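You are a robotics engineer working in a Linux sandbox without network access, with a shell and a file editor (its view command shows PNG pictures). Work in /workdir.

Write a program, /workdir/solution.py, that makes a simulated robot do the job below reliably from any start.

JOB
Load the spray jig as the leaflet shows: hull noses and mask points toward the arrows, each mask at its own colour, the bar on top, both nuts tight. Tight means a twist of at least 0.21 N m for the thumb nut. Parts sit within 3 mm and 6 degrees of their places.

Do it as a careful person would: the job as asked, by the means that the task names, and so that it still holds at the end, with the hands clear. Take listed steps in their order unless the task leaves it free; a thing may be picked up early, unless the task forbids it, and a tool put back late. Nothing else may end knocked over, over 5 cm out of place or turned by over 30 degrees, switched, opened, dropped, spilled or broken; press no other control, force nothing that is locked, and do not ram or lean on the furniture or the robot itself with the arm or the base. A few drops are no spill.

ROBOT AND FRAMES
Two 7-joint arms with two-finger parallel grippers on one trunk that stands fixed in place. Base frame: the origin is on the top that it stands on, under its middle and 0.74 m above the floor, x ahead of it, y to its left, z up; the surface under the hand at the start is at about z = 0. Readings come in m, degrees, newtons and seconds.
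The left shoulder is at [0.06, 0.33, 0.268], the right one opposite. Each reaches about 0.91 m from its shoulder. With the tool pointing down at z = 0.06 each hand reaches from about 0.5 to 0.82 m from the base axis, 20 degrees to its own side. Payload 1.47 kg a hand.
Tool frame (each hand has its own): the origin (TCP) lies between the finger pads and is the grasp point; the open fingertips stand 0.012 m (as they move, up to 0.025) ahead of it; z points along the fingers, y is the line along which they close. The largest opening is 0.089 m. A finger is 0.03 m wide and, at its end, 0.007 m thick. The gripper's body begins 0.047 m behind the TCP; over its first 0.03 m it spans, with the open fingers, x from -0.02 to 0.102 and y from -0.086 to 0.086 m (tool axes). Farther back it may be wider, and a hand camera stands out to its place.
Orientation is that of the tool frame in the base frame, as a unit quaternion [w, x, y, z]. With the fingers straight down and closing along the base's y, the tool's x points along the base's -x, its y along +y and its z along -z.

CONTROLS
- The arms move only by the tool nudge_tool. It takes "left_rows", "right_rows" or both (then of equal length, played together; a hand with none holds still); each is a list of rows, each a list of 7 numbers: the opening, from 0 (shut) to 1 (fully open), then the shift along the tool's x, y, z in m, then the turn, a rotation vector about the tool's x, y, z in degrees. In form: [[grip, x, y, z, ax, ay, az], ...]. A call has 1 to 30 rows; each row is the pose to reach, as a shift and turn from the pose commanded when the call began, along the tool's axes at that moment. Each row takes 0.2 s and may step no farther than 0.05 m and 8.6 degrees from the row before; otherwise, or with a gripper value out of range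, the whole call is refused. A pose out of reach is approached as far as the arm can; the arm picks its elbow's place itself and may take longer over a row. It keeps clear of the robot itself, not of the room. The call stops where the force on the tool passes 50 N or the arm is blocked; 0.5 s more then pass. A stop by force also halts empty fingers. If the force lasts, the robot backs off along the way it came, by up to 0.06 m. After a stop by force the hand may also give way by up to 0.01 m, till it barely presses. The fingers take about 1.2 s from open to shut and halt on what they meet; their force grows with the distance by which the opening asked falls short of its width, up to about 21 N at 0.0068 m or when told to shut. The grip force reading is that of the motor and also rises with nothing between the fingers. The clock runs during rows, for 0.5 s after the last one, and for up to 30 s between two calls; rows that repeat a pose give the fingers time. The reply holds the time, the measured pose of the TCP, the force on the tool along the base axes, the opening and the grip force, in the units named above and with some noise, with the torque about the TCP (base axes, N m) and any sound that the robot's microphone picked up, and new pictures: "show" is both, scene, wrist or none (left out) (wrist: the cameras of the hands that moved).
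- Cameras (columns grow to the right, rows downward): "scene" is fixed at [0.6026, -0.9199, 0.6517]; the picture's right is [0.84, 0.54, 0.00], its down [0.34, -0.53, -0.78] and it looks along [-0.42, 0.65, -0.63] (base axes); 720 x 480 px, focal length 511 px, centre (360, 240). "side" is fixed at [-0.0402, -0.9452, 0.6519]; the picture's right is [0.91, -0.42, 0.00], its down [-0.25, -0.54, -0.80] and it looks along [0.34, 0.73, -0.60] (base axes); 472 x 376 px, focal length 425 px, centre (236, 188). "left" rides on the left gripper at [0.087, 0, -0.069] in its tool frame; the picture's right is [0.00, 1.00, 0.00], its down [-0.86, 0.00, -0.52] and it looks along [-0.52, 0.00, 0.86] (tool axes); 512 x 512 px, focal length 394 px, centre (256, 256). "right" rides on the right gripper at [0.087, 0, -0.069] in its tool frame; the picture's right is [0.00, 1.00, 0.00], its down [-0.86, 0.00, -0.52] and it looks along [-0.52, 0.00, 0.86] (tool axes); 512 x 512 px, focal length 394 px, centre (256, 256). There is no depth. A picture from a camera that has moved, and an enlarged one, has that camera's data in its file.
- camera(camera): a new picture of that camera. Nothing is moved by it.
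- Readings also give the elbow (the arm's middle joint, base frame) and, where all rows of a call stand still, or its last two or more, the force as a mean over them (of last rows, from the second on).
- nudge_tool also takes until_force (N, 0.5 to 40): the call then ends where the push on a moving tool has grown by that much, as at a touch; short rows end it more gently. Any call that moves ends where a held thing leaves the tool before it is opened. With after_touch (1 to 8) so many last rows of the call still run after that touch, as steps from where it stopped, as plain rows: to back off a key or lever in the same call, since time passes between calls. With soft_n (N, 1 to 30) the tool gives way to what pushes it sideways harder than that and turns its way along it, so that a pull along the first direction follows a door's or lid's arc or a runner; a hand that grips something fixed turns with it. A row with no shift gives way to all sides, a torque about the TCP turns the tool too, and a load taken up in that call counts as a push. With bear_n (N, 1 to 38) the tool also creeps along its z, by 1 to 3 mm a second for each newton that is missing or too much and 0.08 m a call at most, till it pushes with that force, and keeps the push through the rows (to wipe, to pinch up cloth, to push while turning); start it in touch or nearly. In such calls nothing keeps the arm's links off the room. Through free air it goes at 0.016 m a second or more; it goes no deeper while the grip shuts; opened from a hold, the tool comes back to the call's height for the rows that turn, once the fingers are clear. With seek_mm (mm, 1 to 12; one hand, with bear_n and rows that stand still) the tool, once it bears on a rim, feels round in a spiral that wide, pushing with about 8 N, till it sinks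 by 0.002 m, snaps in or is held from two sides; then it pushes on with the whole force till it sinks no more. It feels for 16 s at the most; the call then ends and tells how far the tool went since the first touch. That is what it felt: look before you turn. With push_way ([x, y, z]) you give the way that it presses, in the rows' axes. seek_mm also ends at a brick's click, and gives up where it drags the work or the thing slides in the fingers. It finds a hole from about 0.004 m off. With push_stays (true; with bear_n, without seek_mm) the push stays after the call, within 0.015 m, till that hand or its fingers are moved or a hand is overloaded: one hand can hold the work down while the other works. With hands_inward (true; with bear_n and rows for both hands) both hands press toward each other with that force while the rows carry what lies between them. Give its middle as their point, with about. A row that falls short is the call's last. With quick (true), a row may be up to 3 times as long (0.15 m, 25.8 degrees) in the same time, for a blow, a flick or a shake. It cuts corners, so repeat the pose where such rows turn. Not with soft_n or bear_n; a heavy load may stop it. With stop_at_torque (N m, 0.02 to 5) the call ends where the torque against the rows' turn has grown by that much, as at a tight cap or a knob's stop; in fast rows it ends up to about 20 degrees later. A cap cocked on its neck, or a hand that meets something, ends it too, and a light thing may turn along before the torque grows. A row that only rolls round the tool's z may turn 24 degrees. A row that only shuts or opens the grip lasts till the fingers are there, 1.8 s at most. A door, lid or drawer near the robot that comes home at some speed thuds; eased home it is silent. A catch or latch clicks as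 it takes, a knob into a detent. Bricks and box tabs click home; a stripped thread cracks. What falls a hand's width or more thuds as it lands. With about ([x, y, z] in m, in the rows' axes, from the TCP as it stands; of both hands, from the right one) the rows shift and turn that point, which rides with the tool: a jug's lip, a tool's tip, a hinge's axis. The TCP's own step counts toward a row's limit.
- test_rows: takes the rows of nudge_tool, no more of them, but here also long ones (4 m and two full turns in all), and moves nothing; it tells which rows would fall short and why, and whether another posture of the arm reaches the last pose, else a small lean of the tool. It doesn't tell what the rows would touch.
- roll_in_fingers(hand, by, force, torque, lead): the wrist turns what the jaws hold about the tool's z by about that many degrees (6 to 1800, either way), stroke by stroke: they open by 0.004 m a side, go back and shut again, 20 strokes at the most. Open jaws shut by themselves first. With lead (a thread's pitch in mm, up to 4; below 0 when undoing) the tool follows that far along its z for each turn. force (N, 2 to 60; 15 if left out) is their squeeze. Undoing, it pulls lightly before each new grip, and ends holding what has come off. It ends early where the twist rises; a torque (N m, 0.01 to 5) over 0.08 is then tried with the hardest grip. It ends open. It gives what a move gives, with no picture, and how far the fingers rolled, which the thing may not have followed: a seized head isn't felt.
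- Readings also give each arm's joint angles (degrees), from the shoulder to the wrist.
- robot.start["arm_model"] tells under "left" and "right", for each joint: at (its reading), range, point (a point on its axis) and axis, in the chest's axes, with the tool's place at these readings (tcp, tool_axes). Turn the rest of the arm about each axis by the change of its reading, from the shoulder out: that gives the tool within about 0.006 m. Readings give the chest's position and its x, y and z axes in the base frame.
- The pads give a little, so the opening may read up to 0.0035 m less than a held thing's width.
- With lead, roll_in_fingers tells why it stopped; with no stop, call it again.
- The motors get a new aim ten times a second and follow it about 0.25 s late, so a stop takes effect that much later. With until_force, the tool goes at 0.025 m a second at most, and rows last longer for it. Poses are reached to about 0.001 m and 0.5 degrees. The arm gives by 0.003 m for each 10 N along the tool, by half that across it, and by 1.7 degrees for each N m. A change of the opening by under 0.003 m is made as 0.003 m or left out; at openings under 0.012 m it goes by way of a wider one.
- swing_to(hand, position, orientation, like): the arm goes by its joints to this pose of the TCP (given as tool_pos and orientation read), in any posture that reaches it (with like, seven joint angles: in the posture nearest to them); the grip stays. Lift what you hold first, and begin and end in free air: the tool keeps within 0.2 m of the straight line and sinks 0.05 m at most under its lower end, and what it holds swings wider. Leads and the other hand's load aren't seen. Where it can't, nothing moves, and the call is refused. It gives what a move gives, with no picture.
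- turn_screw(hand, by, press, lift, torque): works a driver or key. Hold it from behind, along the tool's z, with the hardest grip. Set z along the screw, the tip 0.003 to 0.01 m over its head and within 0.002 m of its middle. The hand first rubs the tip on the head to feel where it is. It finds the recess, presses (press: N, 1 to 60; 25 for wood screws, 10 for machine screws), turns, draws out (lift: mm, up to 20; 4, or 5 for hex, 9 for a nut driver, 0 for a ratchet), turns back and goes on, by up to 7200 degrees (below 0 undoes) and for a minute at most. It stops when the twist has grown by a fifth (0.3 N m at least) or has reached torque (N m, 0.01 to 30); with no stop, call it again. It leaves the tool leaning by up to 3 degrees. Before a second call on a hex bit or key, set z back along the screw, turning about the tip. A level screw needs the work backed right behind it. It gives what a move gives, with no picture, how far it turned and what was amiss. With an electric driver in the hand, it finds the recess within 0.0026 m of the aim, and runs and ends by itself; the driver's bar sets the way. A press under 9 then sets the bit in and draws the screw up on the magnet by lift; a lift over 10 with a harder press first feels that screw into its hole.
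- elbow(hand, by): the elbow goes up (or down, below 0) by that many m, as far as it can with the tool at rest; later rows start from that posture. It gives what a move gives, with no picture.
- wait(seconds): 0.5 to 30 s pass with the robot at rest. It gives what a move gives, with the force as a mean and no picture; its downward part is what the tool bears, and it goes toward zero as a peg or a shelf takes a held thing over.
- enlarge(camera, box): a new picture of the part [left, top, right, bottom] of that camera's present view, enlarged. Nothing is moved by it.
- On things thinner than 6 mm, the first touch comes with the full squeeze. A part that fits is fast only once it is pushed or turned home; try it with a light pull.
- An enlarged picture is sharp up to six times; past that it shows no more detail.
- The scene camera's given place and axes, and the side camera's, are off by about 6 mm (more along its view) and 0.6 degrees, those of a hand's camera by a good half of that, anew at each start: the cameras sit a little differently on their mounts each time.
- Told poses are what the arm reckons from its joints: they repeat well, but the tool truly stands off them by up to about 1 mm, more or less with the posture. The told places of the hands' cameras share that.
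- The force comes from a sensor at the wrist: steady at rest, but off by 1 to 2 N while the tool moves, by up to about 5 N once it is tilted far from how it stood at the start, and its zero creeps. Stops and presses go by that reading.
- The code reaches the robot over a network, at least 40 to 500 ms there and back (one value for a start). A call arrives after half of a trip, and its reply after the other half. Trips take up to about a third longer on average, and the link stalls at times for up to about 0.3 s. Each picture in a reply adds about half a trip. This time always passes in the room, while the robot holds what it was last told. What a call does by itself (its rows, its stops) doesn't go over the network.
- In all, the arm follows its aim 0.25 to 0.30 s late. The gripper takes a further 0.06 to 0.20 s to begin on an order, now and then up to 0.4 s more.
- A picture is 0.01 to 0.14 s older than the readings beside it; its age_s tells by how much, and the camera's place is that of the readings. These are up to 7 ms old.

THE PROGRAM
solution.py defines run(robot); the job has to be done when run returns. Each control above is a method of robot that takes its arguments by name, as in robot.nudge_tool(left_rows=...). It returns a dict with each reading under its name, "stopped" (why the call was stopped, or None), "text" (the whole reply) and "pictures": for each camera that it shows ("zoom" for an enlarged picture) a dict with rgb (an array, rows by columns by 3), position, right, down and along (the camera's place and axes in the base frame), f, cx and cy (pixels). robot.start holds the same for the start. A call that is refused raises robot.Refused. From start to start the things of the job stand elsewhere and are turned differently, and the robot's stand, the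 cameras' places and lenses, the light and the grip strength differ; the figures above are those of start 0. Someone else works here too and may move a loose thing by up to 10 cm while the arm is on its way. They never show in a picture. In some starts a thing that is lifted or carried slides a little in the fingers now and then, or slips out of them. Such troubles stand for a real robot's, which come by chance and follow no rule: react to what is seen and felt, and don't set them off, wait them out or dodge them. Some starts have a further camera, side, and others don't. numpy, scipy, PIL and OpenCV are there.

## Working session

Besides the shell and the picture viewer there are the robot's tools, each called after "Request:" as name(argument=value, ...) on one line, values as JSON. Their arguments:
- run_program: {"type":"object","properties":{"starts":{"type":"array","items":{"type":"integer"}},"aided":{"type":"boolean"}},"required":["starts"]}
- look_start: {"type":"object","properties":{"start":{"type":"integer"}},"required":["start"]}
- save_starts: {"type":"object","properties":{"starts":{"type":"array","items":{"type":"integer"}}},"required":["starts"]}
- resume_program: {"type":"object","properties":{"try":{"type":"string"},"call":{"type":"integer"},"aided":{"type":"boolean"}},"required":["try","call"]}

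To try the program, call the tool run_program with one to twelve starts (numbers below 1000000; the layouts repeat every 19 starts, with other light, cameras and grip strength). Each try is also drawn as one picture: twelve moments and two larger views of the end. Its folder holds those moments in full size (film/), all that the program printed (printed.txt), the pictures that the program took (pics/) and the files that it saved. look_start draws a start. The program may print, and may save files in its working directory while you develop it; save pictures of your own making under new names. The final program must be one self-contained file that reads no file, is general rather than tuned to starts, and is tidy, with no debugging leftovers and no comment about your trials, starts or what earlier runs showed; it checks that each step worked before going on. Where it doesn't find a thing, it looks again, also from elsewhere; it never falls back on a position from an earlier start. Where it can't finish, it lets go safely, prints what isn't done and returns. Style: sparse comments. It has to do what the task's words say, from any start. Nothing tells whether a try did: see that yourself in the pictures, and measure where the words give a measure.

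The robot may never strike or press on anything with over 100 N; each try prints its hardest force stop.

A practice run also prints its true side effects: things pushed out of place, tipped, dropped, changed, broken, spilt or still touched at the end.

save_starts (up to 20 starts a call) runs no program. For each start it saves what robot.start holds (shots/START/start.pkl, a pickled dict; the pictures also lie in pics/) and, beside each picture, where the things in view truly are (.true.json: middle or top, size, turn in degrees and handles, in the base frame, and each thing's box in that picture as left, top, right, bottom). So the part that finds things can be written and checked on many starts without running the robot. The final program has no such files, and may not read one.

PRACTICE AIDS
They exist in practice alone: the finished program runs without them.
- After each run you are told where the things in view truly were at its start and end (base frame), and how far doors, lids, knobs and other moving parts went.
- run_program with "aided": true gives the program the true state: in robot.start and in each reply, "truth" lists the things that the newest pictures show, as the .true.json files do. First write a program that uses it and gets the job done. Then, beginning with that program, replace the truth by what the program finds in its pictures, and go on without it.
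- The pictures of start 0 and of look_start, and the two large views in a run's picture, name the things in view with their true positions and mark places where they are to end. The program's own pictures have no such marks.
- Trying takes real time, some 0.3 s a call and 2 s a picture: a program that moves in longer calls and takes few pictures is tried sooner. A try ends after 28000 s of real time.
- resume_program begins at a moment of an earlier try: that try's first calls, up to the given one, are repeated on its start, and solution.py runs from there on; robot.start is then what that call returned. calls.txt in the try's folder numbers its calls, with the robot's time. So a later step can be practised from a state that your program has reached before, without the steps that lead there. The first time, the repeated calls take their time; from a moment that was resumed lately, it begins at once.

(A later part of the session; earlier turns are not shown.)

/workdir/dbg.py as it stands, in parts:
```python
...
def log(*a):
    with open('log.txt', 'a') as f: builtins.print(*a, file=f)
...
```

Request:
run_program(starts=[38,40,41,42,43,44,45,46,47,48], aided=true)

```text
start 38: the program ran to its end; ended at 917 s after 402 calls; force stops 0; side effects: none; picture: runs/018_start38/film.png
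truly, at the start (base frame, m): spray jig middle [0.312, -0.12, 0.041], turned -90.0 degrees; plain sand casting middle [0.11, 0.092, 0.011], turned 95.0 degrees; green spray mask middle [0.187, -0.541, 0.015], turned -60.0 degrees; plain sand casting middle [0.364, 0.204, 0.011], turned -166.0 degrees; brown spray mask middle [0.252, -0.363, 0.015], turned -63.0 degrees; plain sand casting middle [0.17, 0.232, 0.011], turned -178.0 degrees; white spray mask middle [0.409, -0.533, 0.015], turned 1.0 degrees; clamp bar middle [0.448, -0.053, 0.006], turned -83.0 degrees; thumb nut middle [0.542, 0.167, 0.008], turned -79.0 degrees; thumb nut middle [0.389, -0.419, 0.008], turned 30.0 degrees; spray jig leaflet middle [0.607, -0.121, 0.133], turned -86.0 degrees; white paint jar middle [0.656, -0.59, 0.036], turned -74.0 degrees; brown paint jar middle [0.668, -0.515, 0.036], turned -88.0 degrees; green paint jar middle [0.656, -0.44, 0.036], turned -102.0 degrees
truly, at the end (base frame, m): spray jig middle [0.312, -0.12, 0.041], turned -90.0 degrees; plain sand casting middle [0.321, -0.12, 0.025], turned -90.0 degrees; green spray mask middle [0.317, -0.03, 0.042], turned -90.0 degrees; plain sand casting middle [0.321, -0.21, 0.025], turned -90.0 degrees; brown spray mask middle [0.317, -0.119, 0.042], turned -90.0 degrees; plain sand casting middle [0.321, -0.03, 0.025], turned -90.0 degrees; white spray mask middle [0.317, -0.211, 0.042], turned -90.0 degrees; clamp bar middle [0.317, -0.12, 0.063], turned -90.0 degrees; thumb nut middle [0.317, 0.028, 0.076], turned -91.0 degrees; thumb nut middle [0.317, -0.268, 0.076], turned 17.0 degrees
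load: stopped (right hand): the held thing left the tool; the commanded pose is now the measured one
The jig is loaded and both nuts are tight.

start 40: the program ran to its end; ended at 1238 s after 593 calls; force stops 0; side effects: none; picture: runs/018_start40/film.png
truly, at the start (base frame, m): spray jig middle [0.215, 0.16, 0.041], turned -86.0 degrees; plain sand casting middle [0.38, 0.245, 0.011], turned -175.0 degrees; green spray mask middle [0.204, -0.342, 0.015], turned 115.0 degrees; plain sand casting middle [0.377, 0.547, 0.011], turned 98.0 degrees; brown spray mask middle [0.289, -0.081, 0.015], turned -90.0 degrees; plain sand casting middle [0.249, 0.577, 0.011], turned -123.0 degrees; white spray mask middle [0.338, -0.202, 0.015], turned 86.0 degrees; clamp bar middle [0.441, 0.18, 0.006], turned -90.0 degrees; thumb nut middle [0.436, 0.392, 0.008], turned -85.0 degrees; thumb nut middle [0.504, -0.125, 0.008], turned 126.0 degrees; spray jig leaflet middle [0.588, 0.191, 0.133], turned -93.0 degrees; green paint jar middle [0.656, -0.14, 0.036], turned -102.0 degrees; brown paint jar middle [0.668, -0.215, 0.036], turned -88.0 degrees; white paint jar middle [0.656, -0.29, 0.036], turned -74.0 degrees
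truly, at the end (base frame, m): spray jig middle [0.215, 0.16, 0.041], turned -86.0 degrees; plain sand casting middle [0.218, 0.251, 0.025], turned -86.0 degrees; green spray mask middle [0.214, 0.252, 0.042], turned -86.0 degrees; plain sand casting middle [0.225, 0.162, 0.025], turned -86.0 degrees; brown spray mask middle [0.22, 0.161, 0.042], turned -86.0 degrees; plain sand casting middle [0.231, 0.071, 0.025], turned -86.0 degrees; white spray mask middle [0.227, 0.071, 0.042], turned -86.0 degrees; clamp bar middle [0.221, 0.161, 0.063], turned -86.0 degrees; thumb nut middle [0.231, 0.013, 0.076], turned -174.0 degrees; thumb nut middle [0.21, 0.308, 0.076], turned 126.0 degrees
load: the green mask had to be put down on the way
load: stopped in row 4 (right hand): the held thing left the tool; the commanded pose is now the measured one
load: the nut has shifted in the fingers
the nut stopped 4 mm above its place
load: the jig isn't where it was
load: the jig isn't where it was
load: the jig isn't where it was
the nut stopped 5 mm above its place
the nut stopped 5 mm above its place
the nut stopped 4 mm above its place
the nut stopped 4 mm above its place
the nut stopped 5 mm above its place
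tighten: the jig isn't where it was
The jig is loaded and both nuts are tight.

start 41: the program ran to its end; ended at 954 s after 444 calls; force stops 0; side effects: none; picture: runs/018_start41/film.png
truly, at the start (base frame, m): spray jig middle [0.262, 0.13, 0.041], turned -90.0 degrees; plain sand casting middle [0.261, 0.406, 0.011], turned -144.0 degrees; green spray mask middle [0.406, -0.322, 0.015], turned 51.0 degrees; plain sand casting middle [0.112, 0.479, 0.011], turned 28.0 degrees; brown spray mask middle [0.196, -0.11, 0.015], turned -82.0 degrees; plain sand casting middle [0.396, 0.508, 0.011], turned -14.0 degrees; white spray mask middle [0.308, -0.2, 0.015], turned 91.0 degrees; clamp bar middle [0.391, 0.13, 0.006], turned -90.0 degrees; thumb nut middle [0.385, 0.417, 0.008], turned 173.0 degrees; thumb nut middle [0.413, -0.083, 0.008], turned -18.0 degrees; spray jig leaflet middle [0.524, 0.189, 0.133], turned -88.0 degrees; green paint jar middle [0.606, -0.19, 0.036], turned -102.0 degrees; brown paint jar middle [0.618, -0.265, 0.036], turned -88.0 degrees; white paint jar middle [0.606, -0.34, 0.036], turned -74.0 degrees
truly, at the end (base frame, m): spray jig middle [0.262, 0.13, 0.041], turned -90.0 degrees; plain sand casting middle [0.271, 0.13, 0.025], turned -90.0 degrees; green spray mask middle [0.267, 0.221, 0.042], turned -90.0 degrees; plain sand casting middle [0.271, 0.221, 0.025], turned -90.0 degrees; brown spray mask middle [0.266, 0.13, 0.042], turned -90.0 degrees; plain sand casting middle [0.27, 0.04, 0.025], turned -90.0 degrees; white spray mask middle [0.266, 0.041, 0.042], turned -90.0 degrees; clamp bar middle [0.267, 0.131, 0.063], turned -90.0 degrees; thumb nut middle [0.267, -0.018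, 0.076], turned 69.0 degrees; thumb nut middle [0.267, 0.278, 0.076], turned -36.0 degrees
load: stopped in row 5 (left hand): the held thing left the tool; the commanded pose is now the measured one
the nut stopped 4 mm above its place
the nut stopped 4 mm above its place
load: the jig isn't where it was
the nut stopped 4 mm above its place
The jig is loaded and both nuts are tight.

start 42: the program ran to its end; ended at 965 s after 379 calls; force stops 0; side effects: none; picture: runs/018_start42/film.png
truly, at the start (base frame, m): spray jig middle [0.312, 0.18, 0.041], turned -90.0 degrees; plain sand casting middle [0.302, 0.429, 0.011], turned -79.0 degrees; green spray mask middle [0.175, -0.251, 0.015], turned 41.0 degrees; plain sand casting middle [0.306, 0.515, 0.011], turned -103.0 degrees; brown spray mask middle [0.192, -0.056, 0.015], turned -82.0 degrees; plain sand casting middle [0.261, 0.667, 0.011], turned 10.0 degrees; white spray mask middle [0.331, -0.154, 0.015], turned 92.0 degrees; clamp bar middle [0.44, 0.129, 0.006], turned -92.0 degrees; thumb nut middle [0.447, 0.397, 0.008], turned -105.0 degrees; thumb nut middle [0.29, -0.051, 0.008], turned -164.0 degrees; spray jig leaflet middle [0.594, 0.166, 0.133], turned -88.0 degrees; green paint jar middle [0.656, -0.14, 0.036], turned -102.0 degrees; brown paint jar middle [0.668, -0.215, 0.036], turned -88.0 degrees
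truly, at the end (base frame, m): spray jig middle [0.312, 0.18, 0.041], turned -90.0 degrees; plain sand casting middle [0.32, 0.27, 0.025], turned -90.0 degrees; green spray mask middle [0.317, 0.269, 0.042], turned -90.0 degrees; plain sand casting middle [0.319, 0.18, 0.025], turned -90.0 degrees; brown spray mask middle [0.315, 0.179, 0.042], turned -90.0 degrees; plain sand casting middle [0.321, 0.09, 0.025], turned -90.0 degrees; white spray mask middle [0.316, 0.09, 0.042], turned -90.0 degrees; clamp bar middle [0.316, 0.181, 0.063], turned -90.0 degrees; thumb nut middle [0.317, 0.328, 0.076], turned -120.0 degrees; thumb nut middle [0.316, 0.032, 0.076], turned -172.0 degrees
load: the fingers met something above the green mask
load: the fingers met something above the green mask
The jig is loaded and both nuts are tight.

start 43: the program ran to its end; ended at 903 s after 410 calls; force stops 0; side effects: none; picture: runs/018_start43/film.png
truly, at the start (base frame, m): spray jig middle [0.312, -0.12, 0.041], turned -90.0 degrees; plain sand casting middle [0.116, 0.043, 0.011], turned -76.0 degrees; green spray mask middle [0.145, -0.546, 0.015], turned -64.0 degrees; plain sand casting middle [0.278, 0.237, 0.011], turned -61.0 degrees; brown spray mask middle [0.294, -0.357, 0.015], turned -86.0 degrees; plain sand casting middle [0.422, 0.313, 0.011], turned 167.0 degrees; white spray mask middle [0.295, -0.482, 0.015], turned 128.0 degrees; clamp bar middle [0.452, -0.16, 0.006], turned -91.0 degrees; thumb nut middle [0.489, 0.134, 0.008], turned -150.0 degrees; thumb nut middle [0.45, -0.395, 0.008], turned -24.0 degrees; spray jig leaflet middle [0.6, -0.145, 0.133], turned -95.0 degrees; green paint jar middle [0.656, -0.44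, 0.036], turned -102.0 degrees; brown paint jar middle [0.668, -0.515, 0.036], turned -88.0 degrees; white paint jar middle [0.656, -0.59, 0.036], turned -74.0 degrees
truly, at the end (base frame, m): spray jig middle [0.312, -0.12, 0.041], turned -90.0 degrees; plain sand casting middle [0.32, -0.029, 0.025], turned -90.0 degrees; green spray mask middle [0.316, -0.029, 0.042], turned -90.0 degrees; plain sand casting middle [0.321, -0.12, 0.025], turned -90.0 degrees; brown spray mask middle [0.316, -0.12, 0.042], turned -90.0 degrees; plain sand casting middle [0.32, -0.21, 0.025], turned -90.0 degrees; white spray mask middle [0.316, -0.21, 0.042], turned -90.0 degrees; clamp bar middle [0.317, -0.12, 0.063], turned -90.0 degrees; thumb nut middle [0.317, -0.268, 0.076], turned -160.0 degrees; thumb nut middle [0.317, 0.028, 0.076], turned 50.0 degrees
load: the jig isn't where it was
load: the jig isn't where it was
The jig is loaded and both nuts are tight.

start 44: the program ran to its end; ended at 873 s after 370 calls; force stops 0; side effects: none; picture: runs/018_start44/film.png
truly, at the start (base frame, m): spray jig middle [0.312, 0.18, 0.041], turned -90.0 degrees; plain sand casting middle [0.174, 0.469, 0.011], turned 87.0 degrees; green spray mask middle [0.38, -0.284, 0.015], turned 174.0 degrees; plain sand casting middle [0.402, 0.544, 0.011], turned -142.0 degrees; brown spray mask middle [0.177, -0.068, 0.015], turned -140.0 degrees; plain sand casting middle [0.574, 0.436, 0.011], turned 124.0 degrees; white spray mask middle [0.326, -0.152, 0.015], turned 116.0 degrees; clamp bar middle [0.446, 0.148, 0.006], turned -95.0 degrees; thumb nut middle [0.392, 0.437, 0.008], turned 179.0 degrees; thumb nut middle [0.362, -0.056, 0.008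], turned -22.0 degrees; green paint jar middle [0.656, -0.14, 0.036], turned -102.0 degrees; brown paint jar middle [0.668, -0.215, 0.036], turned -88.0 degrees; spray jig leaflet middle [0.616, 0.142, 0.133], turned -89.0 degrees; white paint jar middle [0.656, -0.29, 0.036], turned -74.0 degrees
truly, at the end (base frame, m): spray jig middle [0.311, 0.18, 0.041], turned -90.0 degrees; plain sand casting middle [0.321, 0.27, 0.025], turned -90.0 degrees; green spray mask middle [0.317, 0.271, 0.042], turned -90.0 degrees; plain sand casting middle [0.32, 0.179, 0.025], turned -90.0 degrees; brown spray mask middle [0.316, 0.179, 0.042], turned -90.0 degrees; plain sand casting middle [0.321, 0.09, 0.025], turned -90.0 degrees; white spray mask middle [0.316, 0.09, 0.042], turned -90.0 degrees; clamp bar middle [0.317, 0.18, 0.063], turned -90.0 degrees; thumb nut middle [0.316, 0.032, 0.076], turned 79.0 degrees; thumb nut middle [0.317, 0.328, 0.076], turned 57.0 degrees
The jig is loaded and both nuts are tight.

start 45: the program ran to its end; ended at 970 s after 469 calls; force stops 0; side effects: none; picture: runs/018_start45/film.png
truly, at the start (base frame, m): spray jig middle [0.312, 0.18, 0.041], turned -90.0 degrees; plain sand casting middle [0.294, 0.403, 0.011], turned -100.0 degrees; green spray mask middle [0.168, -0.206, 0.015], turned -59.0 degrees; plain sand casting middle [0.234, 0.516, 0.011], turned -153.0 degrees; brown spray mask middle [0.354, -0.053, 0.015], turned -98.0 degrees; plain sand casting middle [0.28, 0.644, 0.011], turned 71.0 degrees; white spray mask middle [0.178, -0.07, 0.015], turned 122.0 degrees; clamp bar middle [0.425, 0.173, 0.006], turned -90.0 degrees; thumb nut middle [0.402, 0.438, 0.008], turned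 27.0 degrees; thumb nut middle [0.502, -0.104, 0.008], turned -64.0 degrees; green paint jar middle [0.656, -0.14, 0.036], turned -102.0 degrees; spray jig leaflet middle [0.581, 0.198, 0.133], turned -95.0 degrees; brown paint jar middle [0.668, -0.215, 0.036], turned -88.0 degrees; white paint jar middle [0.656, -0.29, 0.036], turned -74.0 degrees
truly, at the end (base frame, m): spray jig middle [0.312, 0.18, 0.041], turned -90.0 degrees; plain sand casting middle [0.321, 0.27, 0.025], turned -90.0 degrees; green spray mask middle [0.318, 0.27, 0.042], turned -90.0 degrees; plain sand casting middle [0.32, 0.18, 0.025], turned -90.0 degrees; brown spray mask middle [0.317, 0.181, 0.042], turned -90.0 degrees; plain sand casting middle [0.32, 0.09, 0.025], turned -90.0 degrees; white spray mask middle [0.317, 0.091, 0.042], turned -90.0 degrees; clamp bar middle [0.317, 0.18, 0.063], turned -90.0 degrees; thumb nut middle [0.316, 0.032, 0.076], turned -76.0 degrees; thumb nut middle [0.317, 0.328, 0.076], turned -77.0 degrees
the hull stopped 7 mm above its place
the hull stopped 8 mm above its place
the hull stopped 7 mm above its place
the hull stopped 6 mm above its place
the hull stopped 8 mm above its place
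the hull stopped 7 mm above its place
load: the hull doesn't go in
the hull stopped 6 mm above its place
the nut stopped 4 mm above its place
The jig is loaded and both nuts are tight.

start 46: the program ran to its end; ended at 408 s after 273 calls; force stops 0; side effects: none; picture: runs/018_start46/film.png
truly, at the start (base frame, m): spray jig middle [0.262, 0.03, 0.041], turned -90.0 degrees; plain sand casting middle [0.427, 0.451, 0.011], turned 103.0 degrees; green spray mask middle [0.276, -0.38, 0.015], turned -82.0 degrees; plain sand casting middle [0.281, 0.28, 0.011], turned -92.0 degrees; brown spray mask middle [0.281, -0.192, 0.015], turned -78.0 degrees; plain sand casting middle [0.22, 0.528, 0.011], turned 114.0 degrees; white spray mask middle [0.266, -0.288, 0.015], turned 89.0 degrees; clamp bar middle [0.378, 0.06, 0.006], turned -88.0 degrees; thumb nut middle [0.383, 0.261, 0.008], turned -106.0 degrees; thumb nut middle [0.398, -0.161, 0.008], turned 12.0 degrees; spray jig leaflet middle [0.565, 0.03, 0.133], turned -90.0 degrees; green paint jar middle [0.606, -0.29, 0.036], turned -102.0 degrees; brown paint jar middle [0.618, -0.365, 0.036], turned -88.0 degrees; white paint jar middle [0.606, -0.44, 0.036], turned -74.0 degrees
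truly, at the end (base frame, m): spray jig middle [0.262, 0.03, 0.041], turned -90.0 degrees; plain sand casting middle [0.272, -0.059, 0.025], turned -90.0 degrees; green spray mask middle [0.268, 0.121, 0.042], turned -90.0 degrees; plain sand casting middle [0.272, 0.121, 0.025], turned -90.0 degrees; brown spray mask middle [0.268, 0.03, 0.042], turned -90.0 degrees; plain sand casting middle [0.272, 0.03, 0.025], turned -90.0 degrees; white spray mask middle [0.268, -0.059, 0.042], turned -90.0 degrees; clamp bar middle [0.268, 0.031, 0.063], turned -90.0 degrees; thumb nut middle [0.383, 0.261, 0.008], turned -106.0 degrees; thumb nut middle [0.267, -0.118, 0.084], turned 12.0 degrees
tighten: the jig isn't where it was
tighten: the jig isn't where it was
tighten: the jig isn't where it was
tighten: the jig isn't where it was
tighten: the jig isn't where it was
tighten: the jig isn't where it was
tighten: the jig isn't where it was
tighten: the jig isn't where it was
Giving up: tighten failed 8 times
Not done: nut not in place, nut not tight

start 47: the program ran to its end; ended at 301 s after 138 calls; force stops 0; side effects: none; picture: runs/018_start47/film.png
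truly, at the start (base frame, m): spray jig middle [0.212, -0.02, 0.041], turned -90.0 degrees; plain sand casting middle [0.06, 0.168, 0.011], turned -71.0 degrees; green spray mask middle [0.151, -0.488, 0.015], turned -169.0 degrees; plain sand casting middle [0.188, 0.277, 0.011], turned -11.0 degrees; brown spray mask middle [0.18, -0.237, 0.015], turned -87.0 degrees; white spray mask middle [0.22, -0.375, 0.015], turned -89.0 degrees; clamp bar middle [0.333, -0.037, 0.006], turned -92.0 degrees; thumb nut middle [0.406, 0.294, 0.008], turned 173.0 degrees; thumb nut middle [0.278, -0.306, 0.008], turned -120.0 degrees; spray jig leaflet middle [0.478, 0.02, 0.133], turned -89.0 degrees; white paint jar middle [0.556, -0.49, 0.036], turned -74.0 degrees; brown paint jar middle [0.568, -0.415, 0.036], turned -88.0 degrees; green paint jar middle [0.556, -0.34, 0.036], turned -102.0 degrees
truly, at the end (base frame, m): spray jig middle [0.212, -0.02, 0.041], turned -90.0 degrees; plain sand casting middle [0.06, 0.168, 0.011], turned -71.0 degrees; green spray mask middle [0.151, -0.488, 0.015], turned -169.0 degrees; plain sand casting middle [0.188, 0.277, 0.011], turned -11.0 degrees; brown spray mask middle [0.18, -0.237, 0.015], turned -87.0 degrees; plain sand casting middle [0.215, 0.472, 0.011], turned -18.0 degrees; white spray mask middle [0.22, -0.375, 0.015], turned -89.0 degrees; clamp bar middle [0.333, -0.037, 0.006], turned -92.0 degrees; thumb nut middle [0.406, 0.294, 0.008], turned 173.0 degrees; thumb nut middle [0.278, -0.306, 0.008], turned -120.0 degrees
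calibrate: the jig wasn't seen well enough
calibrate: the jig wasn't seen well enough
load: the right hand fell short
load: the right hand fell short
load: the right hand fell short
load: swing_to was refused: it found no way there; nothing moved
load: swing_to was refused: it found no way there; nothing moved
load: swing_to was refused: it found no way there; nothing moved
load: the fingers met something above the hull
load: the right hand fell short
Giving up: load failed 8 times
Not done: bar not in place, green mask not in place, brown mask not in place, white mask not in place, hull not in place, hull not in place, hull not in place, nut not in place, nut not in place

start 48: the program ran to its end; ended at 847 s after 363 calls; force stops 0; side effects: none; picture: runs/018_start48/film.png
truly, at the start (base frame, m): spray jig middle [0.312, 0.03, 0.041], turned -90.0 degrees; plain sand casting middle [0.352, 0.24, 0.011], turned 95.0 degrees; green spray mask middle [0.456, -0.343, 0.015], turned 129.0 degrees; plain sand casting middle [0.316, 0.338, 0.011], turned -139.0 degrees; brown spray mask middle [0.25, -0.197, 0.015], turned -102.0 degrees; plain sand casting middle [0.529, 0.376, 0.011], turned 111.0 degrees; white spray mask middle [0.299, -0.323, 0.015], turned 112.0 degrees; clamp bar middle [0.433, -0.033, 0.006], turned -94.0 degrees; thumb nut middle [0.466, 0.203, 0.008], turned 53.0 degrees; thumb nut middle [0.508, -0.229, 0.008], turned 105.0 degrees; spray jig leaflet middle [0.615, 0.03, 0.133], turned -90.0 degrees; white paint jar middle [0.656, -0.44, 0.036], turned -74.0 degrees; brown paint jar middle [0.668, -0.365, 0.036], turned -88.0 degrees; green paint jar middle [0.656, -0.29, 0.036], turned -102.0 degrees
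truly, at the end (base frame, m): spray jig middle [0.312, 0.03, 0.041], turned -90.0 degrees; plain sand casting middle [0.321, 0.03, 0.025], turned -90.0 degrees; green spray mask middle [0.317, 0.121, 0.042], turned -89.0 degrees; plain sand casting middle [0.321, 0.12, 0.025], turned -90.0 degrees; brown spray mask middle [0.318, 0.03, 0.042], turned -90.0 degrees; plain sand casting middle [0.321, -0.06, 0.025], turned -90.0 degrees; white spray mask middle [0.317, -0.06, 0.042], turned -90.0 degrees; clamp bar middle [0.317, 0.031, 0.063], turned -90.0 degrees; thumb nut middle [0.317, 0.178, 0.076], turned 40.0 degrees; thumb nut middle [0.317, -0.118, 0.076], turned 95.0 degrees
the bar stopped 24 mm above its place
The jig is loaded and both nuts are tight.
```

```bash
cd /workdir && cat > lg.sh <<'EOF'
#!/bin/bash
# lg.sh run pattern before after
grep -n -B${3:-8} -A${4:-8} -m${5:-3} -- "$2" /workdir/runs/$1/log.txt | cut -d- -f2- | cut -c1-190
EOF
chmod +x lg.sh; ./lg.sh 018_start38 "left the tool" 6 16 1; echo ======; ./lg.sh 018_start40 "left the tool" 6 16 1; echo ======; ./lg.sh 018_start41 "left the tool" 6 16 1
```

```text
#67 t=121 take hull 
      v021 fit hull 0.81 moved [2.2 0.3 0. ] [-0.   0.  -5.6] err [0.2 0.3 0. ] [-0.  0. -0.]
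      v022 fit hull 0.93 moved [-0.3 -0.1 -0.1] [ 0.   0.  -0.3] err [-0.1  0.2 -0.1] [ 0.   0.  -0.3]
   #78 feel -> 0.7 mm (0.0s)
      v023 fit hull 0.90 moved [-0.1  0.1  0.3] [ 0.  -0.3 -0.3] err [ 0.1 -0.1  0.1] [-0.1 -0.3 -0.5]
#82 t=143 convey right hull 
52:   #83 t=145 swing_to: heard: thud | stopped (right hand): the held thing left the tool; the commanded pose is now the measured one
>>> load: stopped (right hand): the held thing left the tool; the commanded pose is now the measured one
#83 t=145 put_down right hull 
#83 t=145 load hull {'attempt': 1}
#83 t=145 find hull 
#92 t=160 plan hull 
   #92 plan -> right 4.9 grip [-14.    0.   31.8] yaw 180 goal 0 (1.1s)
#92 t=160 take hull 
      v028 fit hull 0.70 moved [ 2.4 -1.  -0. ] [-0.   0.   0.6] err [ 0.1 -0.2 -0. ] [-0.   0.  -2.5]
      v029 fit hull 0.73 moved [-0.  -0.  -0.1] [-0.  -0.   0.5] err [ 0.1 -0.2 -0.1] [-0. -0. -2.]
   #100 feel -> -0.2 mm (0.0s)
      v030 fit hull 0.90 moved [-0.6 -0.1 -0.5] [-0.1 -0.2 -0.5] err [-0.4 -0.1 -0.2] [-0.3 -0.2  0. ]
#104 t=188 convey right hull 
#106 t=192 insert right hull 
      v031 fit hull 0.92 moved [ 0.1  0.  -0.1] [-0. -0.  0.] err [ 0.  -0.2 -0.2] [-0.1 -0.2  0. ]
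      v031 fit jig 0.74 moved [-0.2  0.2  0.1] [ 0. -0. -0.] err [-0.1  0.  -0.1] [ 0.  -0.  -0.2]
      v032 fit hull 0.88 moved [ 0.   0.  -0.1] [ 0.1 -0.   0. ] err [0.2 0.7 0. ] [0.2 0.2 0.1]
======
#156 t=267 plan green mask 
   #156 plan -> right 6.3 grip [ 0.   0.  39.3] yaw -90 goal 0 (0.8s)
#156 t=267 take green mask 
      v036 fit green mask 0.88 moved [ 0.7 -1.3 -0. ] [-0.1  0.1 -5.3] err [-0.2 -1.2 -0. ] [-0.1  0.1 -0.3]
      v037 fit green mask 0.84 moved [-0.   0.3  0.1] [-0.1  0.1  0. ] err [-0.2 -0.9  0.1] [-0.1  0.1 -0.3]
   #165 feel -> 0.2 mm (0.0s)
102:   #168 t=286 nudge_tool: stopped in row 4 (right hand): the held thing left the tool; the commanded pose is now the measured one
>>> load: stopped in row 4 (right hand): the held thing left the tool; the commanded pose is now the measured one
#168 t=286 put_down right green mask 
#168 t=286 load green mask {'attempt': 2}
#168 t=286 find green mask 
#177 t=300 plan green mask 
   #177 plan -> right 5.2 grip [ 0.   0.  39.3] yaw -90 goal 0 (0.6s)
#177 t=300 take green mask 
      v042 fit green mask 0.91 moved [ 1.9  1.5 -0. ] [-0.1  0.1 -3.2] err [-0.2 -0.5 -0. ] [-0.1  0.1  0.2]
      v043 fit green mask 0.86 moved [-0.1  0.1  0. ] [-0.1  0.1  0. ] err [-0.3 -0.4  0. ] [-0.1  0.1  0.3]
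   #188 feel -> -0.5 mm (0.0s)
      v044 fit green mask 0.76 moved [0.1 0.4 0.3] [-0.2  0.1  0.4] err [ 0.1 -0.3 -0.3] [-0.4  0.2 -0.7]
#192 t=325 convey right green mask 
#194 t=329 insert right green mask 
      v045 fit green mask 0.95 moved [-0.  -0.1  0.1] [0.1 0.  0.1] err [-0.4  1.2 -0.1] [0.2 0.1 0. ]
      v045 fit jig 0.65 moved [-1.3  1.6  0. ] [-0. -0.  0.] err [-0.9  0.1  0. ] [-0.  -0.   0.1]
      v046 fit green mask 0.79 moved [-0.  0.  0.] [0.1 0.  0.1] err [-0.7  0.6 -0.2] [ 0.2 -0.3  0.1]
======
#155 t=239 plan brown mask 
   #155 plan -> left 3.4 grip [ 0.   0.  39.3] yaw 90 goal 0 (0.8s)
#155 t=239 take brown mask 
      v039 fit brown mask 0.90 moved [ 0.4 -1.7 -0.1] [0.1 0.  4.7] err [ 0.5  0.2 -0.1] [ 0.1 -0.  -0.6]
      v040 fit brown mask 0.87 moved [-0.3 -0.  -0. ] [0. 0. 0.] err [ 0.2  0.2 -0. ] [ 0.   0.  -0.6]
   #169 feel -> 0.1 mm (0.0s)
103:   #172 t=263 nudge_tool: stopped in row 5 (left hand): the held thing left the tool; the commanded pose is now the measured one
>>> load: stopped in row 5 (left hand): the held thing left the tool; the commanded pose is now the measured one
#172 t=263 put_down left brown mask 
#172 t=263 load brown mask {'attempt': 1}
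#172 t=263 find brown mask 
#182 t=280 plan brown mask 
   #182 plan -> left 3.6 grip [ 0.   0.  39.3] yaw 180 goal 0 (0.6s)
#182 t=280 take brown mask 
      v045 fit brown mask 0.88 moved [-0.4 -0.2 -0. ] [ 0.  -0.1  0.5] err [-0.4 -0.2 -0. ] [ 0.  -0.1 -0.4]
      v046 fit brown mask 0.80 moved [-0.1  0.1 -0.1] [ 0.  -0.2 -0. ] err [-0.5 -0.2 -0.1] [ 0.  -0.2 -0.4]
   #190 feel -> 0.1 mm (0.0s)
      v047 fit brown mask 0.83 moved [-0.2 -0.1 -0.4] [ 0.  -0.4 -0.3] err [-0.3 -0.4  0.3] [ 0.1 -0.9  0.1]
#194 t=303 convey left brown mask 
#195 t=306 insert left brown mask 
      v048 fit brown mask 0.50 moved [-0.9  0.8  0.4] [-0.1 -0.6  1.9] err [-0.8  0.8  4.4] [-0.1 -0.8 -0.4]
      v048 fit brown mask 0.82 moved [ 0.8 -0.  -2.2] [ 0.2 -2.9  2.4] err [ 0.9 -0.1  1.8] [ 0.1 -3.   0.2]
      v048 fit jig 0.64 moved [-0.1 -0.2  0. ] [-0.  0.  0.] err [ 0.1 -0.1 -0.3] [-0.   0.  -0.3]
```

```bash
cd /workdir && cut -c1-200 runs/018_start47/log.txt | head -130
```

```text
#0 t=0 survey  {'attempt': 0}
      v004 fit leaflet 0.65 moved [ 4.4  1.4 -0. ] [ 0.  -0.   0.5] 
#10 t=19 calibrate left {'attempt': 0}
      v009 fit jig 0.96 moved [-3.3  4.2 -1. ] [-0.3  0.4 -1.4] err [-0.4 -1.9 -1. ] [-0.3  0.4  0.2]
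      v009 fit jig 0.12 moved [-1.3  0.6 -4.9] [-0.8 -0.1 -1.8] err [25.6 -1.5 -4.9] [-0.8 -0.1 -0.1]
      v009 fit jig 0.97 moved [-1.4 -1.6 -1.2] [-0.2 -0.2 -1.4] err [ 1.7  0.4 -1.2] [-0.2 -0.2  0.2]
      v009 fit jig 0.98 moved [-2.6 -0.9 -1.1] [ 0.  -0.2  0.4] err [ 0.4  1.1 -1.1] [ 0.  -0.2  0.2]
      v009 fit jig 0.98 moved [-0.4 -1.2 -1. ] [ 0.3  0.3 -1.4] err [-1.4  0.8 -1. ] [0.3 0.3 0.2]
      v009 fit jig 0.96 moved [-0.   0.   0.1] [-0.1  0.2 -0. ] err [-0.1 -0.2  0.1] [-0.1  0.2  0.2]
      v009 fit jig 0.91 moved [ 0.2 -0.1  0.1] [-0.1  0.  -0. ] err [ 0.1 -0.3  0.1] [-0.1  0.   0.2]
      v009 fit jig 0.97 moved [ 0.1  0.  -0.1] [-0.1  0.   0. ] err [ 0.  -0.2 -0.1] [-0.1  0.   0.2]
      v009 fit jig 0.98 moved [-0.1 -0.  -0. ] [-0.1  0.  -0. ] err [-0.2 -0.2 -0. ] [-0.1  0.   0.2]
      v009 fit jig 0.98 moved [ 0. -0.  0.] [-0.   0.2 -0. ] err [-0.1 -0.2  0. ] [-0.   0.2  0.2]
#25 t=50 calibrate right {'attempt': 0}
      v014 fit jig 0.97 moved [-3.4 13.  10.6] [-0.3  0.  -1.3] err [-5.7  2.7 10.6] [-0.3  0.  -0.2]
      v014 fit jig 0.08 moved [-2.2  1.9 -3.9] [ 0.3  0.4 -1.1] err [27.7  7.6 -3.9] [0.2 0.4 0.1]
      v014 fit jig 0.99 moved [-8.4 -4.5 10.7] [ 0.1 -0.1 -1.3] err [-2.4 -7.  10.7] [ 0.1 -0.1 -0.2]
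      v014 fit jig 0.33 moved [ 4.9 -4.4 -1.7] [0.7 1.  0.6] err [10.8  5.2 -1.7] [ 0.7  1.  -0.1]
      v014 fit jig 0.33 moved [2.1 9.2 6.9] [-0.3 -1.8 -1.4] err [-0.4  3.1  6.9] [-0.3 -1.8  1.6]
>>> calibrate: the jig wasn't seen well enough
#40 t=82 calibrate right {'attempt': 1}
      v019 fit jig 0.98 moved [  5.  -11.   10.3] [0.1 0.3 2.3] err [ 6.5 -1.4 10.3] [ 0.1  0.3 -0.2]
      v019 fit jig 0.35 moved [-2.6 -1.4  0.3] [-0.2  0.2  0.6] err [-4.7  8.4  0.3] [-0.2  0.2 -0.1]
      v019 fit jig 0.97 moved [ 1.7 10.3 10.4] [-0.2  0.1 -3.2] err [-4.9  4.1 10.4] [-0.2  0.1 -0.2]
      v019 fit jig 0.10 moved [-2.9 -0.7 -5.6] [-0.5  0.5 -0.3] err [ 27.  -19.   -5.6] [-0.5  0.5 -1. ]
      v019 fit jig 0.12 moved [-1.4  0.6 -3.2] [-1.1  0.6 -0.6] err [28.6  6.4 -3.2] [-1.1  0.6  0.6]
>>> calibrate: the jig wasn't seen well enough
#53 t=108 calibrate right {'attempt': 2}
      v024 fit jig 0.97 moved [-6.7  0.9 10.3] [-0.1 -0.2  0.5] err [-4.7 -5.3 10.3] [-0.1 -0.2 -0.2]
      v024 fit jig 0.32 moved [ 3.2 -3.4 -1.8] [ 0.1 -1.7  0.4] err [ 9.1  6.3 -1.8] [ 0.1 -1.7 -0.3]
      v024 fit jig 0.97 moved [-2.2 -7.8 10.5] [0.1 0.  0.5] err [ 3.7 -6.  10.5] [ 0.1  0.  -0.2]
      v024 fit jig 0.96 moved [ 4.2 -7.7 10.2] [0.  0.4 0.5] err [ 6.   2.  10.2] [ 0.   0.4 -0.2]
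      v024 fit jig 0.96 moved [-3.1 13.6 10.5] [-0.3  0.1 -1.4] err [-5.4  3.2 10.5] [-0.3  0.1 -0.2]
      v024 fit jig 0.97 moved [-0. -0.  0.] [-0.  0.  0.] err [-0.1 -0.7  0. ] [-0.   0.  -0.1]
      v024 fit jig 0.95 moved [0.1 0.1 0.3] [-0.1  0.1 -0. ] err [ 0.1 -0.5  0.3] [-0.1  0.1 -0.2]
      v024 fit jig 0.97 moved [-0.  -0.   0.2] [-0.1  0.1 -0. ] err [-0.1 -0.7  0.2] [-0.1  0.1 -0.2]
      v024 fit jig 0.96 moved [-0.   0.  -0.1] [-0.1  0.2 -0. ] err [-0.1 -0.6 -0.1] [-0.1  0.2 -0.2]
      v024 fit jig 0.96 moved [-0.   0.1  0.2] [-0.   0.1 -0. ] err [-0.1 -0.6  0.2] [-0.   0.1 -0.2]
      v024 fit leaflet 0.62 moved [ 1.5 -2.3 -0. ] [ 0.  -0.   0.3] err [96.5  4.5 -0. ] [  -0.    -0.  -179.3]
#66 t=131 load hull {'attempt': 0}
#66 t=131 plan hull 
   #66 plan -> right 7.8 grip [ 4.   0.  31.8] yaw 180 goal 1 (2.9s)
#66 t=131 take hull 
      v025 fit hull 0.91 moved [1.4 1.1 0.1] [-0.  -0.  -4.6] err [-1.4 -0.6  0.1] [-0.  -0.   0.3]
   #71 t=152 nudge_tool: right hand out of reach, approached as far as the arm can: row 3 (row 3: the arm would meet the robot's body; short by 0.022 m and 0.0 degrees)
>>> load: the right hand fell short
#72 t=153 load hull {'attempt': 1}
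#72 t=153 plan hull 
   #72 plan -> right 7.6 grip [ 4.   0.  31.8] yaw 180 goal 1 (1.7s)
#72 t=153 take hull 
      v026 fit hull 0.91 moved [2.2 0.5 0.2] [-0.  -0.1 -2.1] err [-1.2 -0.3  0.2] [-0.  -0.1  0.2]
   #74 t=157 nudge_tool: right hand out of reach, approached as far as the arm can: row 1 (row 1: the arm would meet the other arm; short by 0.01 m and 0.0 degrees)
>>> load: the right hand fell short
#74 t=157 load hull {'attempt': 2}
#74 t=157 plan hull 
   #74 plan -> right 8.2 grip [ 4.   0.  31.8] yaw 180 goal 1 (4.0s)
#74 t=157 take hull 
      v027 fit hull 0.90 moved [1.8 0.4 0.1] [ 0.  -0.1 -1.9] err [-1.4 -0.3  0.1] [ 0.  -0.1  0.4]
   #76 t=164 nudge_tool: right hand out of reach, approached as far as the arm can: row 1 (row 1: the arm would meet the other arm; short by 0.01 m and 1.0 degrees)
>>> load: the right hand fell short
#76 t=164 load hull {'attempt': 3}
#76 t=164 find hull 
#85 t=179 plan hull 
   #85 plan -> right 8.7 grip [ 4.   0.  31.8] yaw 180 goal 1 (4.2s)
#85 t=179 take hull 
   #88 REFUSED swing_to was refused: it found no way there; nothing moved
   #90 REFUSED swing_to was refused: it found no way there; nothing moved
   #92 REFUSED swing_to was refused: it found no way there; nothing moved
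   #94 REFUSED swing_to was refused: it found no way there; nothing moved
>>> load: swing_to was refused: it found no way there; nothing moved
#94 t=203 load hull {'attempt': 4}
#94 t=203 plan hull 
   #94 plan -> right 9.0 grip [ 4.   0.  31.8] yaw 0 goal 0 (4.7s)
#94 t=203 take hull 
   #97 REFUSED swing_to was refused: it found no way there; nothing moved
   #99 REFUSED swing_to was refused: it found no way there; nothing moved
   #101 REFUSED swing_to was refused: it found no way there; nothing moved
   #103 REFUSED swing_to was refused: it found no way there; nothing moved
>>> load: swing_to was refused: it found no way there; nothing moved
#103 t=219 load hull {'attempt': 5}
#103 t=219 plan hull 
   #103 plan -> right 8.1 grip [ 4.   0.  31.8] yaw 0 goal 0 (3.8s)
#103 t=219 take hull 
   #104 REFUSED swing_to was refused: it found no way there; nothing moved
   #106 REFUSED swing_to was refused: it found no way there; nothing moved
   #108 REFUSED swing_to was refused: it found no way there; nothing moved
   #110 REFUSED swing_to was refused: it found no way there; nothing moved
>>> load: swing_to was refused: it found no way there; nothing moved
#110 t=229 load hull {'attempt': 6}
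#110 t=229 find hull 
#120 t=247 plan hull 
   #120 plan -> right 8.6 grip [20.   0.  31.8] yaw 0 goal 0 (4.2s)
#120 t=247 take hull 
      v036 fit hull 0.73 moved [ 2.5 -0.2 -0. ] [-0.   0.  -0.3] err [-0.5  0.1 -0. ] [-0.  0.  2.]
      v037 fit hull 0.74 moved [0.1 0.  0. ] [-0.   0.  -0.4] err [-0.5  0.2  0. ] [-0.   0.   1.6]
   #129 t=278 nudge_tool: right hand out of reach, approached as far as the arm can: row 8 (row 8: the arm would meet the robot's body; short by 0.006 m and 0.0 degrees)
   #129 feel -> 6.6 mm (0.0s)
>>> load: the fingers met something above the hull
#130 t=279 load hull {'attempt': 7}
#130 t=279 plan hull 
   #130 plan -> right 8.2 grip [ 4.   0.  31.8] yaw 180 goal 1 (4.2s)
#130 t=279 take hull 
      v038 fit hull 0.89 moved [1.2 0.  0.1] [-0.  -0.1  3.5] err [-1.3 -0.3  0.1] [-0.  -0.1  0.5]
   #135 t=293 nudge_tool: right hand out of reach, approached as far as the arm can: row 3 (row 3: the arm would meet the robot's body; short by 0.023 m and 0.0 degrees)
>>> load: the right hand fell short
>>> Giving up: load failed 8 times
>>> Not done: bar not in place, green mask not in place, brown mask not in place, white mask not in place, hull not in place, hull not in place, hull not in place, nut not in place, nut not in place
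```

View /workdir/runs/018_start47/film.png

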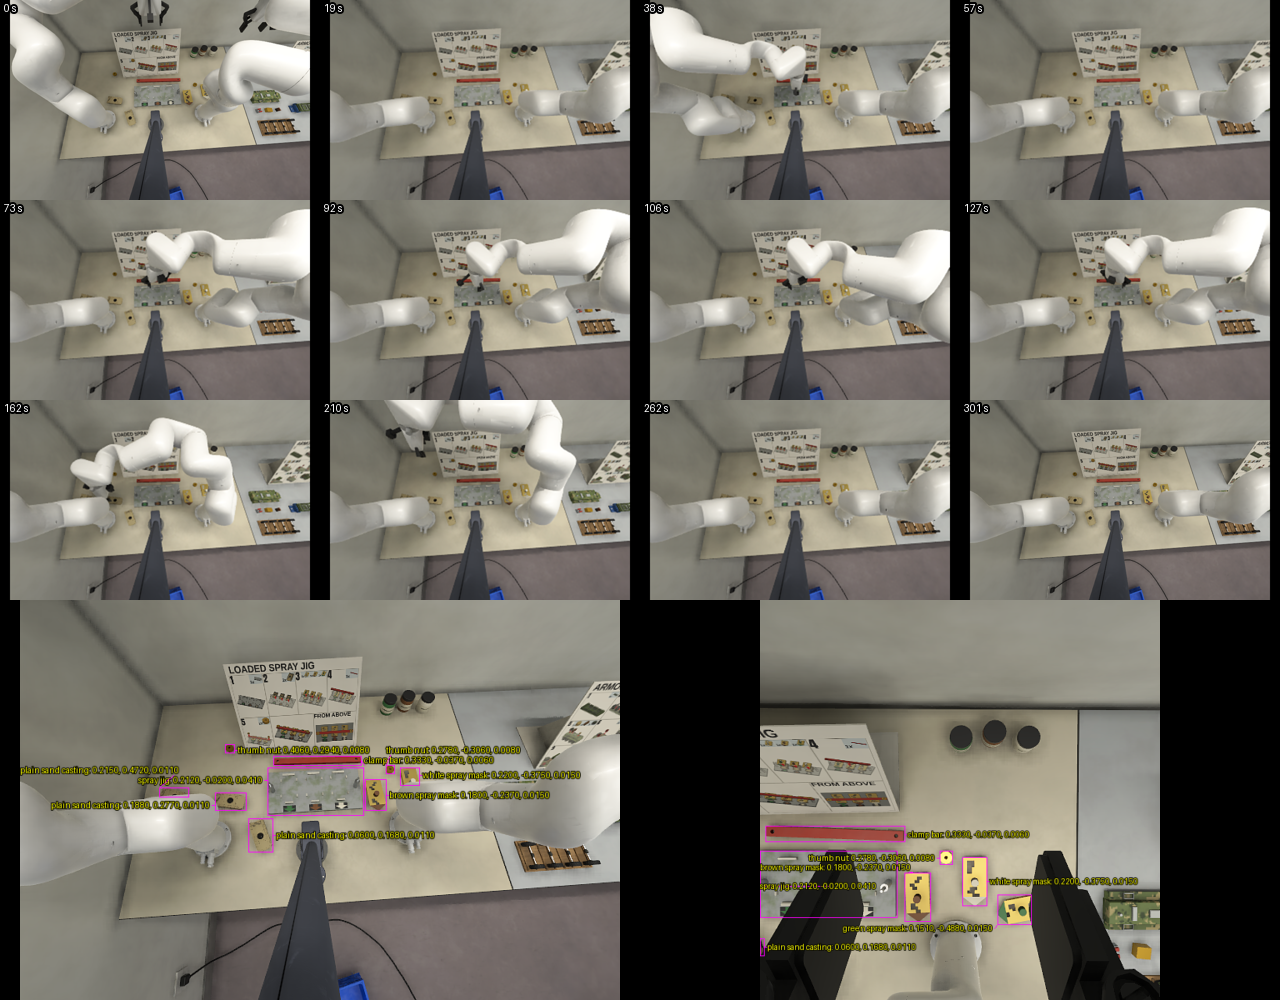

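```bash
cd /workdir && ./lg.sh 018_start42 "met something" 9 3 2; echo ======; ./lg.sh 018_start45 "stopped . mm" 14 3 1; echo ...; grep -A75 "stopped 7 mm" runs/018_start45/log.txt | grep -v "fit jig" | cut -c1-150 | sed -n 1,60p
```

```text
      v032 fit hull 0.90 moved [-0.3 -0.1  0.1] [-0.1  0.2 -0.4] err [ 1.1 -0.1  0.1] [-0.1  0.2 -0.3]
#127 t=233 load green mask {'attempt': 0}
#127 t=233 plan green mask 
   #127 plan -> left 9.3 grip [ 0.   0.  39.3] yaw 180 goal 0 (1.0s)
#127 t=233 take green mask 
      v033 fit green mask 0.93 moved [1.5 0.3 0.1] [-0.  -0.   2.7] err [0.1 0.1 0.1] [-0.  -0.   0.3]
      v034 fit green mask 0.86 moved [-0.2  0.4 -0.1] [-0.  -0.1 -0. ] err [-0.1  0.6 -0.1] [-0.  -0.1  0.2]
   #135 t=247 nudge_tool: left hand out of reach, approached as far as the arm can: row 7 (row 7: the arm would meet the robot's body; short by 0.004 m and 0.0 degrees)
   #135 feel -> 12.6 mm (0.0s)
85:>>> load: the fingers met something above the green mask
#136 t=248 load green mask {'attempt': 1}
#136 t=248 plan green mask 
   #136 plan -> left 9.0 grip [ 0.   0.  39.3] yaw 180 goal 0 (0.8s)
#136 t=248 take green mask 
      v035 fit green mask 0.89 moved [ 1.5 -1.  -0. ] [-0.  -0.   2.7] err [ 0.1  0.3 -0. ] [-0.  -0.   0.3]
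      v036 fit green mask 0.88 moved [-0.1  0.3  0. ] [-0.  -0.1 -0. ] err [0.  0.6 0. ] [-0.  -0.1  0.3]
   #142 t=258 nudge_tool: left hand out of reach, approached as far as the arm can: row 7 (row 7: the arm would meet the robot's body; short by 0.003 m and 0.0 degrees)
   #142 feel -> 12.3 mm (0.0s)
94:>>> load: the fingers met something above the green mask
#143 t=260 load green mask {'attempt': 2}
#143 t=260 plan green mask 
   #143 plan -> left 9.2 grip [ 0.   0.  39.3] yaw 90 goal 0 (0.9s)
======
   #40 plan -> left 4.7 grip [ 4.   0.  31.8] yaw 180 goal 0 (0.8s)
#40 t=68 take hull 
      v015 fit hull 0.91 moved [0.5 0.4 0. ] [ 0.  0. -4.] err [0.6 0.2 0. ] [0.  0.  0.2]
      v016 fit hull 0.81 moved [-0.2 -0.1 -0. ] [ 0.  -0.  -0.1] err [ 0.4  0.1 -0. ] [ 0.  -0.   0.1]
   #51 feel -> 0.2 mm (0.0s)
      v017 fit hull 0.88 moved [-0.2  0.1 -0.2] [-0.  -0.1 -0.3] err [-0.1 -0.1 -0.1] [ 0.2 -0.2 -0. ]
#59 t=106 convey left hull 
#60 t=108 insert left hull 
      v018 fit hull 0.90 moved [ 0.1 -0.  -0.1] [-0.1 -0.1 -0. ] err [0.1 0.1 0.1] [-0.2 -0.1  0. ]
      v018 fit jig 0.82 moved [-0.6  0.3 -0.1] [-0.  0.  0.] err [ 0.6 -0.6 -0.1] [-0.   0.  -0.2]
      v019 fit hull 0.65 moved [-1.6  0.  -0.2] [-0.1 -0.7  1.9] err [-1.8 -0.   3.9] [-0.2 -0.8  1.9]
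      v019 fit hull 0.74 moved [ 1.5  0.1 -2.8] [ 0.3 -2.8 -0.3] err [1.2 0.1 1.3] [ 0.2 -2.9 -0.2]
   #70 t=119 nudge_tool: stopped in row 8 (left hand): touch
   #70 feel -> 11.3 mm (0.0s)
42:>>> the hull stopped 7 mm above its place
      v020 fit hull 0.69 moved [0.  0.1 0.2] [ 0.1 -0.5 -0.4] err [-2.2 -0.4  3.6] [-0.3 -0.7  1. ]
      v020 fit hull 0.77 moved [ 2.1  0.1 -1.7] [ 0.5 -1.8 -1.5] err [-0.1 -0.3  1.7] [ 0.1 -2.  -0.1]
      v020 fit jig 0.79 moved [-0.1  0.1  0.1] [-0.  0.  0.] err [ 0.4 -0.4 -0. ] [-0.   0.  -0.2]
...
>>> the hull stopped 7 mm above its place
      v020 fit hull 0.69 moved [0.  0.1 0.2] [ 0.1 -0.5 -0.4] err [-2.2 -0.4  3.6] [-0.3 -0.7  1. ]
      v020 fit hull 0.77 moved [ 2.1  0.1 -1.7] [ 0.5 -1.8 -1.5] err [-0.1 -0.3  1.7] [ 0.1 -2.  -0.1]
      v021 fit hull 0.73 moved [ 0.1 -0.  -0. ] [ 0.1 -0.2  0.4] err [-1.7  0.   2.9] [ 0.1 -0.6  1.4]
   #81 t=132 nudge_tool: stopped in row 8 (left hand): touch
   #81 feel -> 11.8 mm (0.0s)
>>> the hull stopped 8 mm above its place
      v022 fit hull 0.73 moved [ 0.1  0.1 -0. ] [ 0.1 -0.1 -0.3] err [-1.2 -0.4  3.1] [ 0.1 -0.3  1.2]
      v023 fit hull 0.73 moved [ 0.2 -0.  -0.2] [ 0.1 -0.1  0.1] err [-1.2  0.3  2.8] [ 0.1 -0.5  0.8]
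   #92 t=145 nudge_tool: stopped in row 8 (left hand): touch
   #92 feel -> 10.8 mm (0.0s)
>>> the hull stopped 7 mm above its place
      v024 fit hull 0.69 moved [ 0.1  0.1 -0.1] [ 0.1 -0.  -0.2] err [-1.6  0.3  2.8] [-0.2 -0.4  1.1]
      v024 fit hull 0.73 moved [ 1.6 -0.1 -1.6] [ 0.1 -0.7 -1.4] err [-0.1  0.2  1.3] [-0.2 -1.1 -0. ]
      v025 fit hull 0.73 moved [ 0.1 -0.  -0.1] [ 0.  -0.   0.2] err [-1.5 -0.4  2.7] [-0.1 -0.4  0.8]
   #103 t=159 nudge_tool: stopped in row 9 (left hand): touch
   #103 feel -> 10.4 mm (0.0s)
>>> the hull stopped 6 mm above its place
      v026 fit hull 0.69 moved [ 0.1  0.  -0.1] [ 0.1 -0.  -0.4] err [-1.5  0.5  1.8] [-0.3 -0.2  0.9]
      v026 fit hull 0.77 moved [ 1.5 -0.1 -1.5] [-0.1 -0.6 -1.4] err [-0.2  0.4  0.4] [-0.4 -0.8 -0.1]
      v027 fit hull 0.65 moved [ 0.2 -0.  -0.1] [ 0.  -0.1  1. ] err [-1.   0.1  1.7] [-0.2 -0.3  2.2]
      v027 fit hull 0.73 moved [ 2.  -0.3 -2. ] [-0.3 -0.9 -0.4] err [ 0.9 -0.1 -0.1] [-0.5 -1.2  0.9]
   #114 t=172 nudge_tool: stopped in row 8 (left hand): touch
   #114 feel -> 11.7 mm (0.0s)
>>> the hull stopped 8 mm above its place
      v028 fit hull 0.71 moved [ 0.1  0.  -0.1] [ 0. -0. -1.] err [-1.   0.3  2.1] [-0.1 -0.3  0.7]
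      v029 fit hull 0.69 moved [ 0.1  0.  -0.1] [ 0.  -0.1  0.1] err [-1.1 -0.2  1.3] [ 0.2 -0.1  0.7]
      v029 fit hull 0.71 moved [ 1.1  0.  -1.1] [ 0.2 -0.5 -0.5] err [-0.1 -0.2  0.3] [ 0.3 -0.5  0.2]
   #125 t=184 nudge_tool: stopped in row 8 (left hand): touch
   #125 feel -> 11.3 mm (0.0s)
>>> the hull stopped 7 mm above its place
>>> load: the hull doesn't go in
#126 t=186 put_down left hull 
#127 t=187 convey left hull 
   #130 t=194 nudge_tool: stopped in row 19 (left hand): touch
   #130 feel -> 7.6 mm (0.0s)
#132 t=197 load hull {'attempt': 1}
#132 t=197 plan hull 
   #132 plan -> left 5.3 grip [ 4.   0.  31.8] yaw 180 goal 0 (0.8s)
#132 t=197 take hull 
      v030 fit hull 0.84 moved [1.2 0.2 0.1] [ 0.  -0.  -2.7] err [-0.2  0.1  0.1] [ 0.  -0.  -0.1]
      v031 fit hull 0.86 moved [ 0.1 -0.1 -0. ] [-0.   0.   0.1] err [-0.2 -0.  -0. ] [-0.   0.  -0.1]
   #140 feel -> 0.4 mm (0.0s)
      v032 fit hull 0.90 moved [-0.4  0.  -0.3] [-0.1 -0.4 -0.3] err [0.2 0.3 0.7] [-0.1 -0.6 -0.3]
#144 t=213 convey left hull 
#145 t=215 insert left hull 
      v033 fit hull 0.86 moved [ 0.1  0.  -0.1] [-0.  -0.1  0. ] err [-0.6 -0.  -0.1] [-0.2 -0.1 -0.2]
      v034 fit hull 0.84 moved [ 0.2 -0.1 -0.2] [-0.1  0.  -0.4] err [ 0.5 -0.2  0.6] [-0.3 -0.  -0.7]
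   #155 t=227 nudge_tool: stopped in row 9 (left hand): touch
   #155 feel -> 9.9 mm (0.0s)
>>> the hull stopped 6 mm above its place
      v035 fit hull 0.83 moved [-0.1  0.1  0.1] [0.  0.  0.4] err [ 0.6 -0.6 -0.2] [-0.3 -0.2  0.3]
      v036 fit hull 0.82 moved [ 0.1 -0.1 -0.1] [-0.1 -0.  -0.4] err [-0.6 -0.5  0.3] [ 0.1 -0.1 -0.7]
   #163 t=237 nudge_tool: stopped in row 10 (left hand): touch
   #163 feel -> 6.9 mm (0.0s)
      v037 fit hull 0.93 moved [-0.3  0.4  0.2] [-0.1 -0.3  0.5] err [-0.1 -0.  -0.1] [-0.1 -0.3  0.4]
#166 t=241 load hull {'attempt': 0}
#166 t=241 plan hull 
   #166 plan -> left 4.5 grip [-14.    0.   31.8] yaw 180 goal 0 (0.4s)
#166 t=241 take hull 
```

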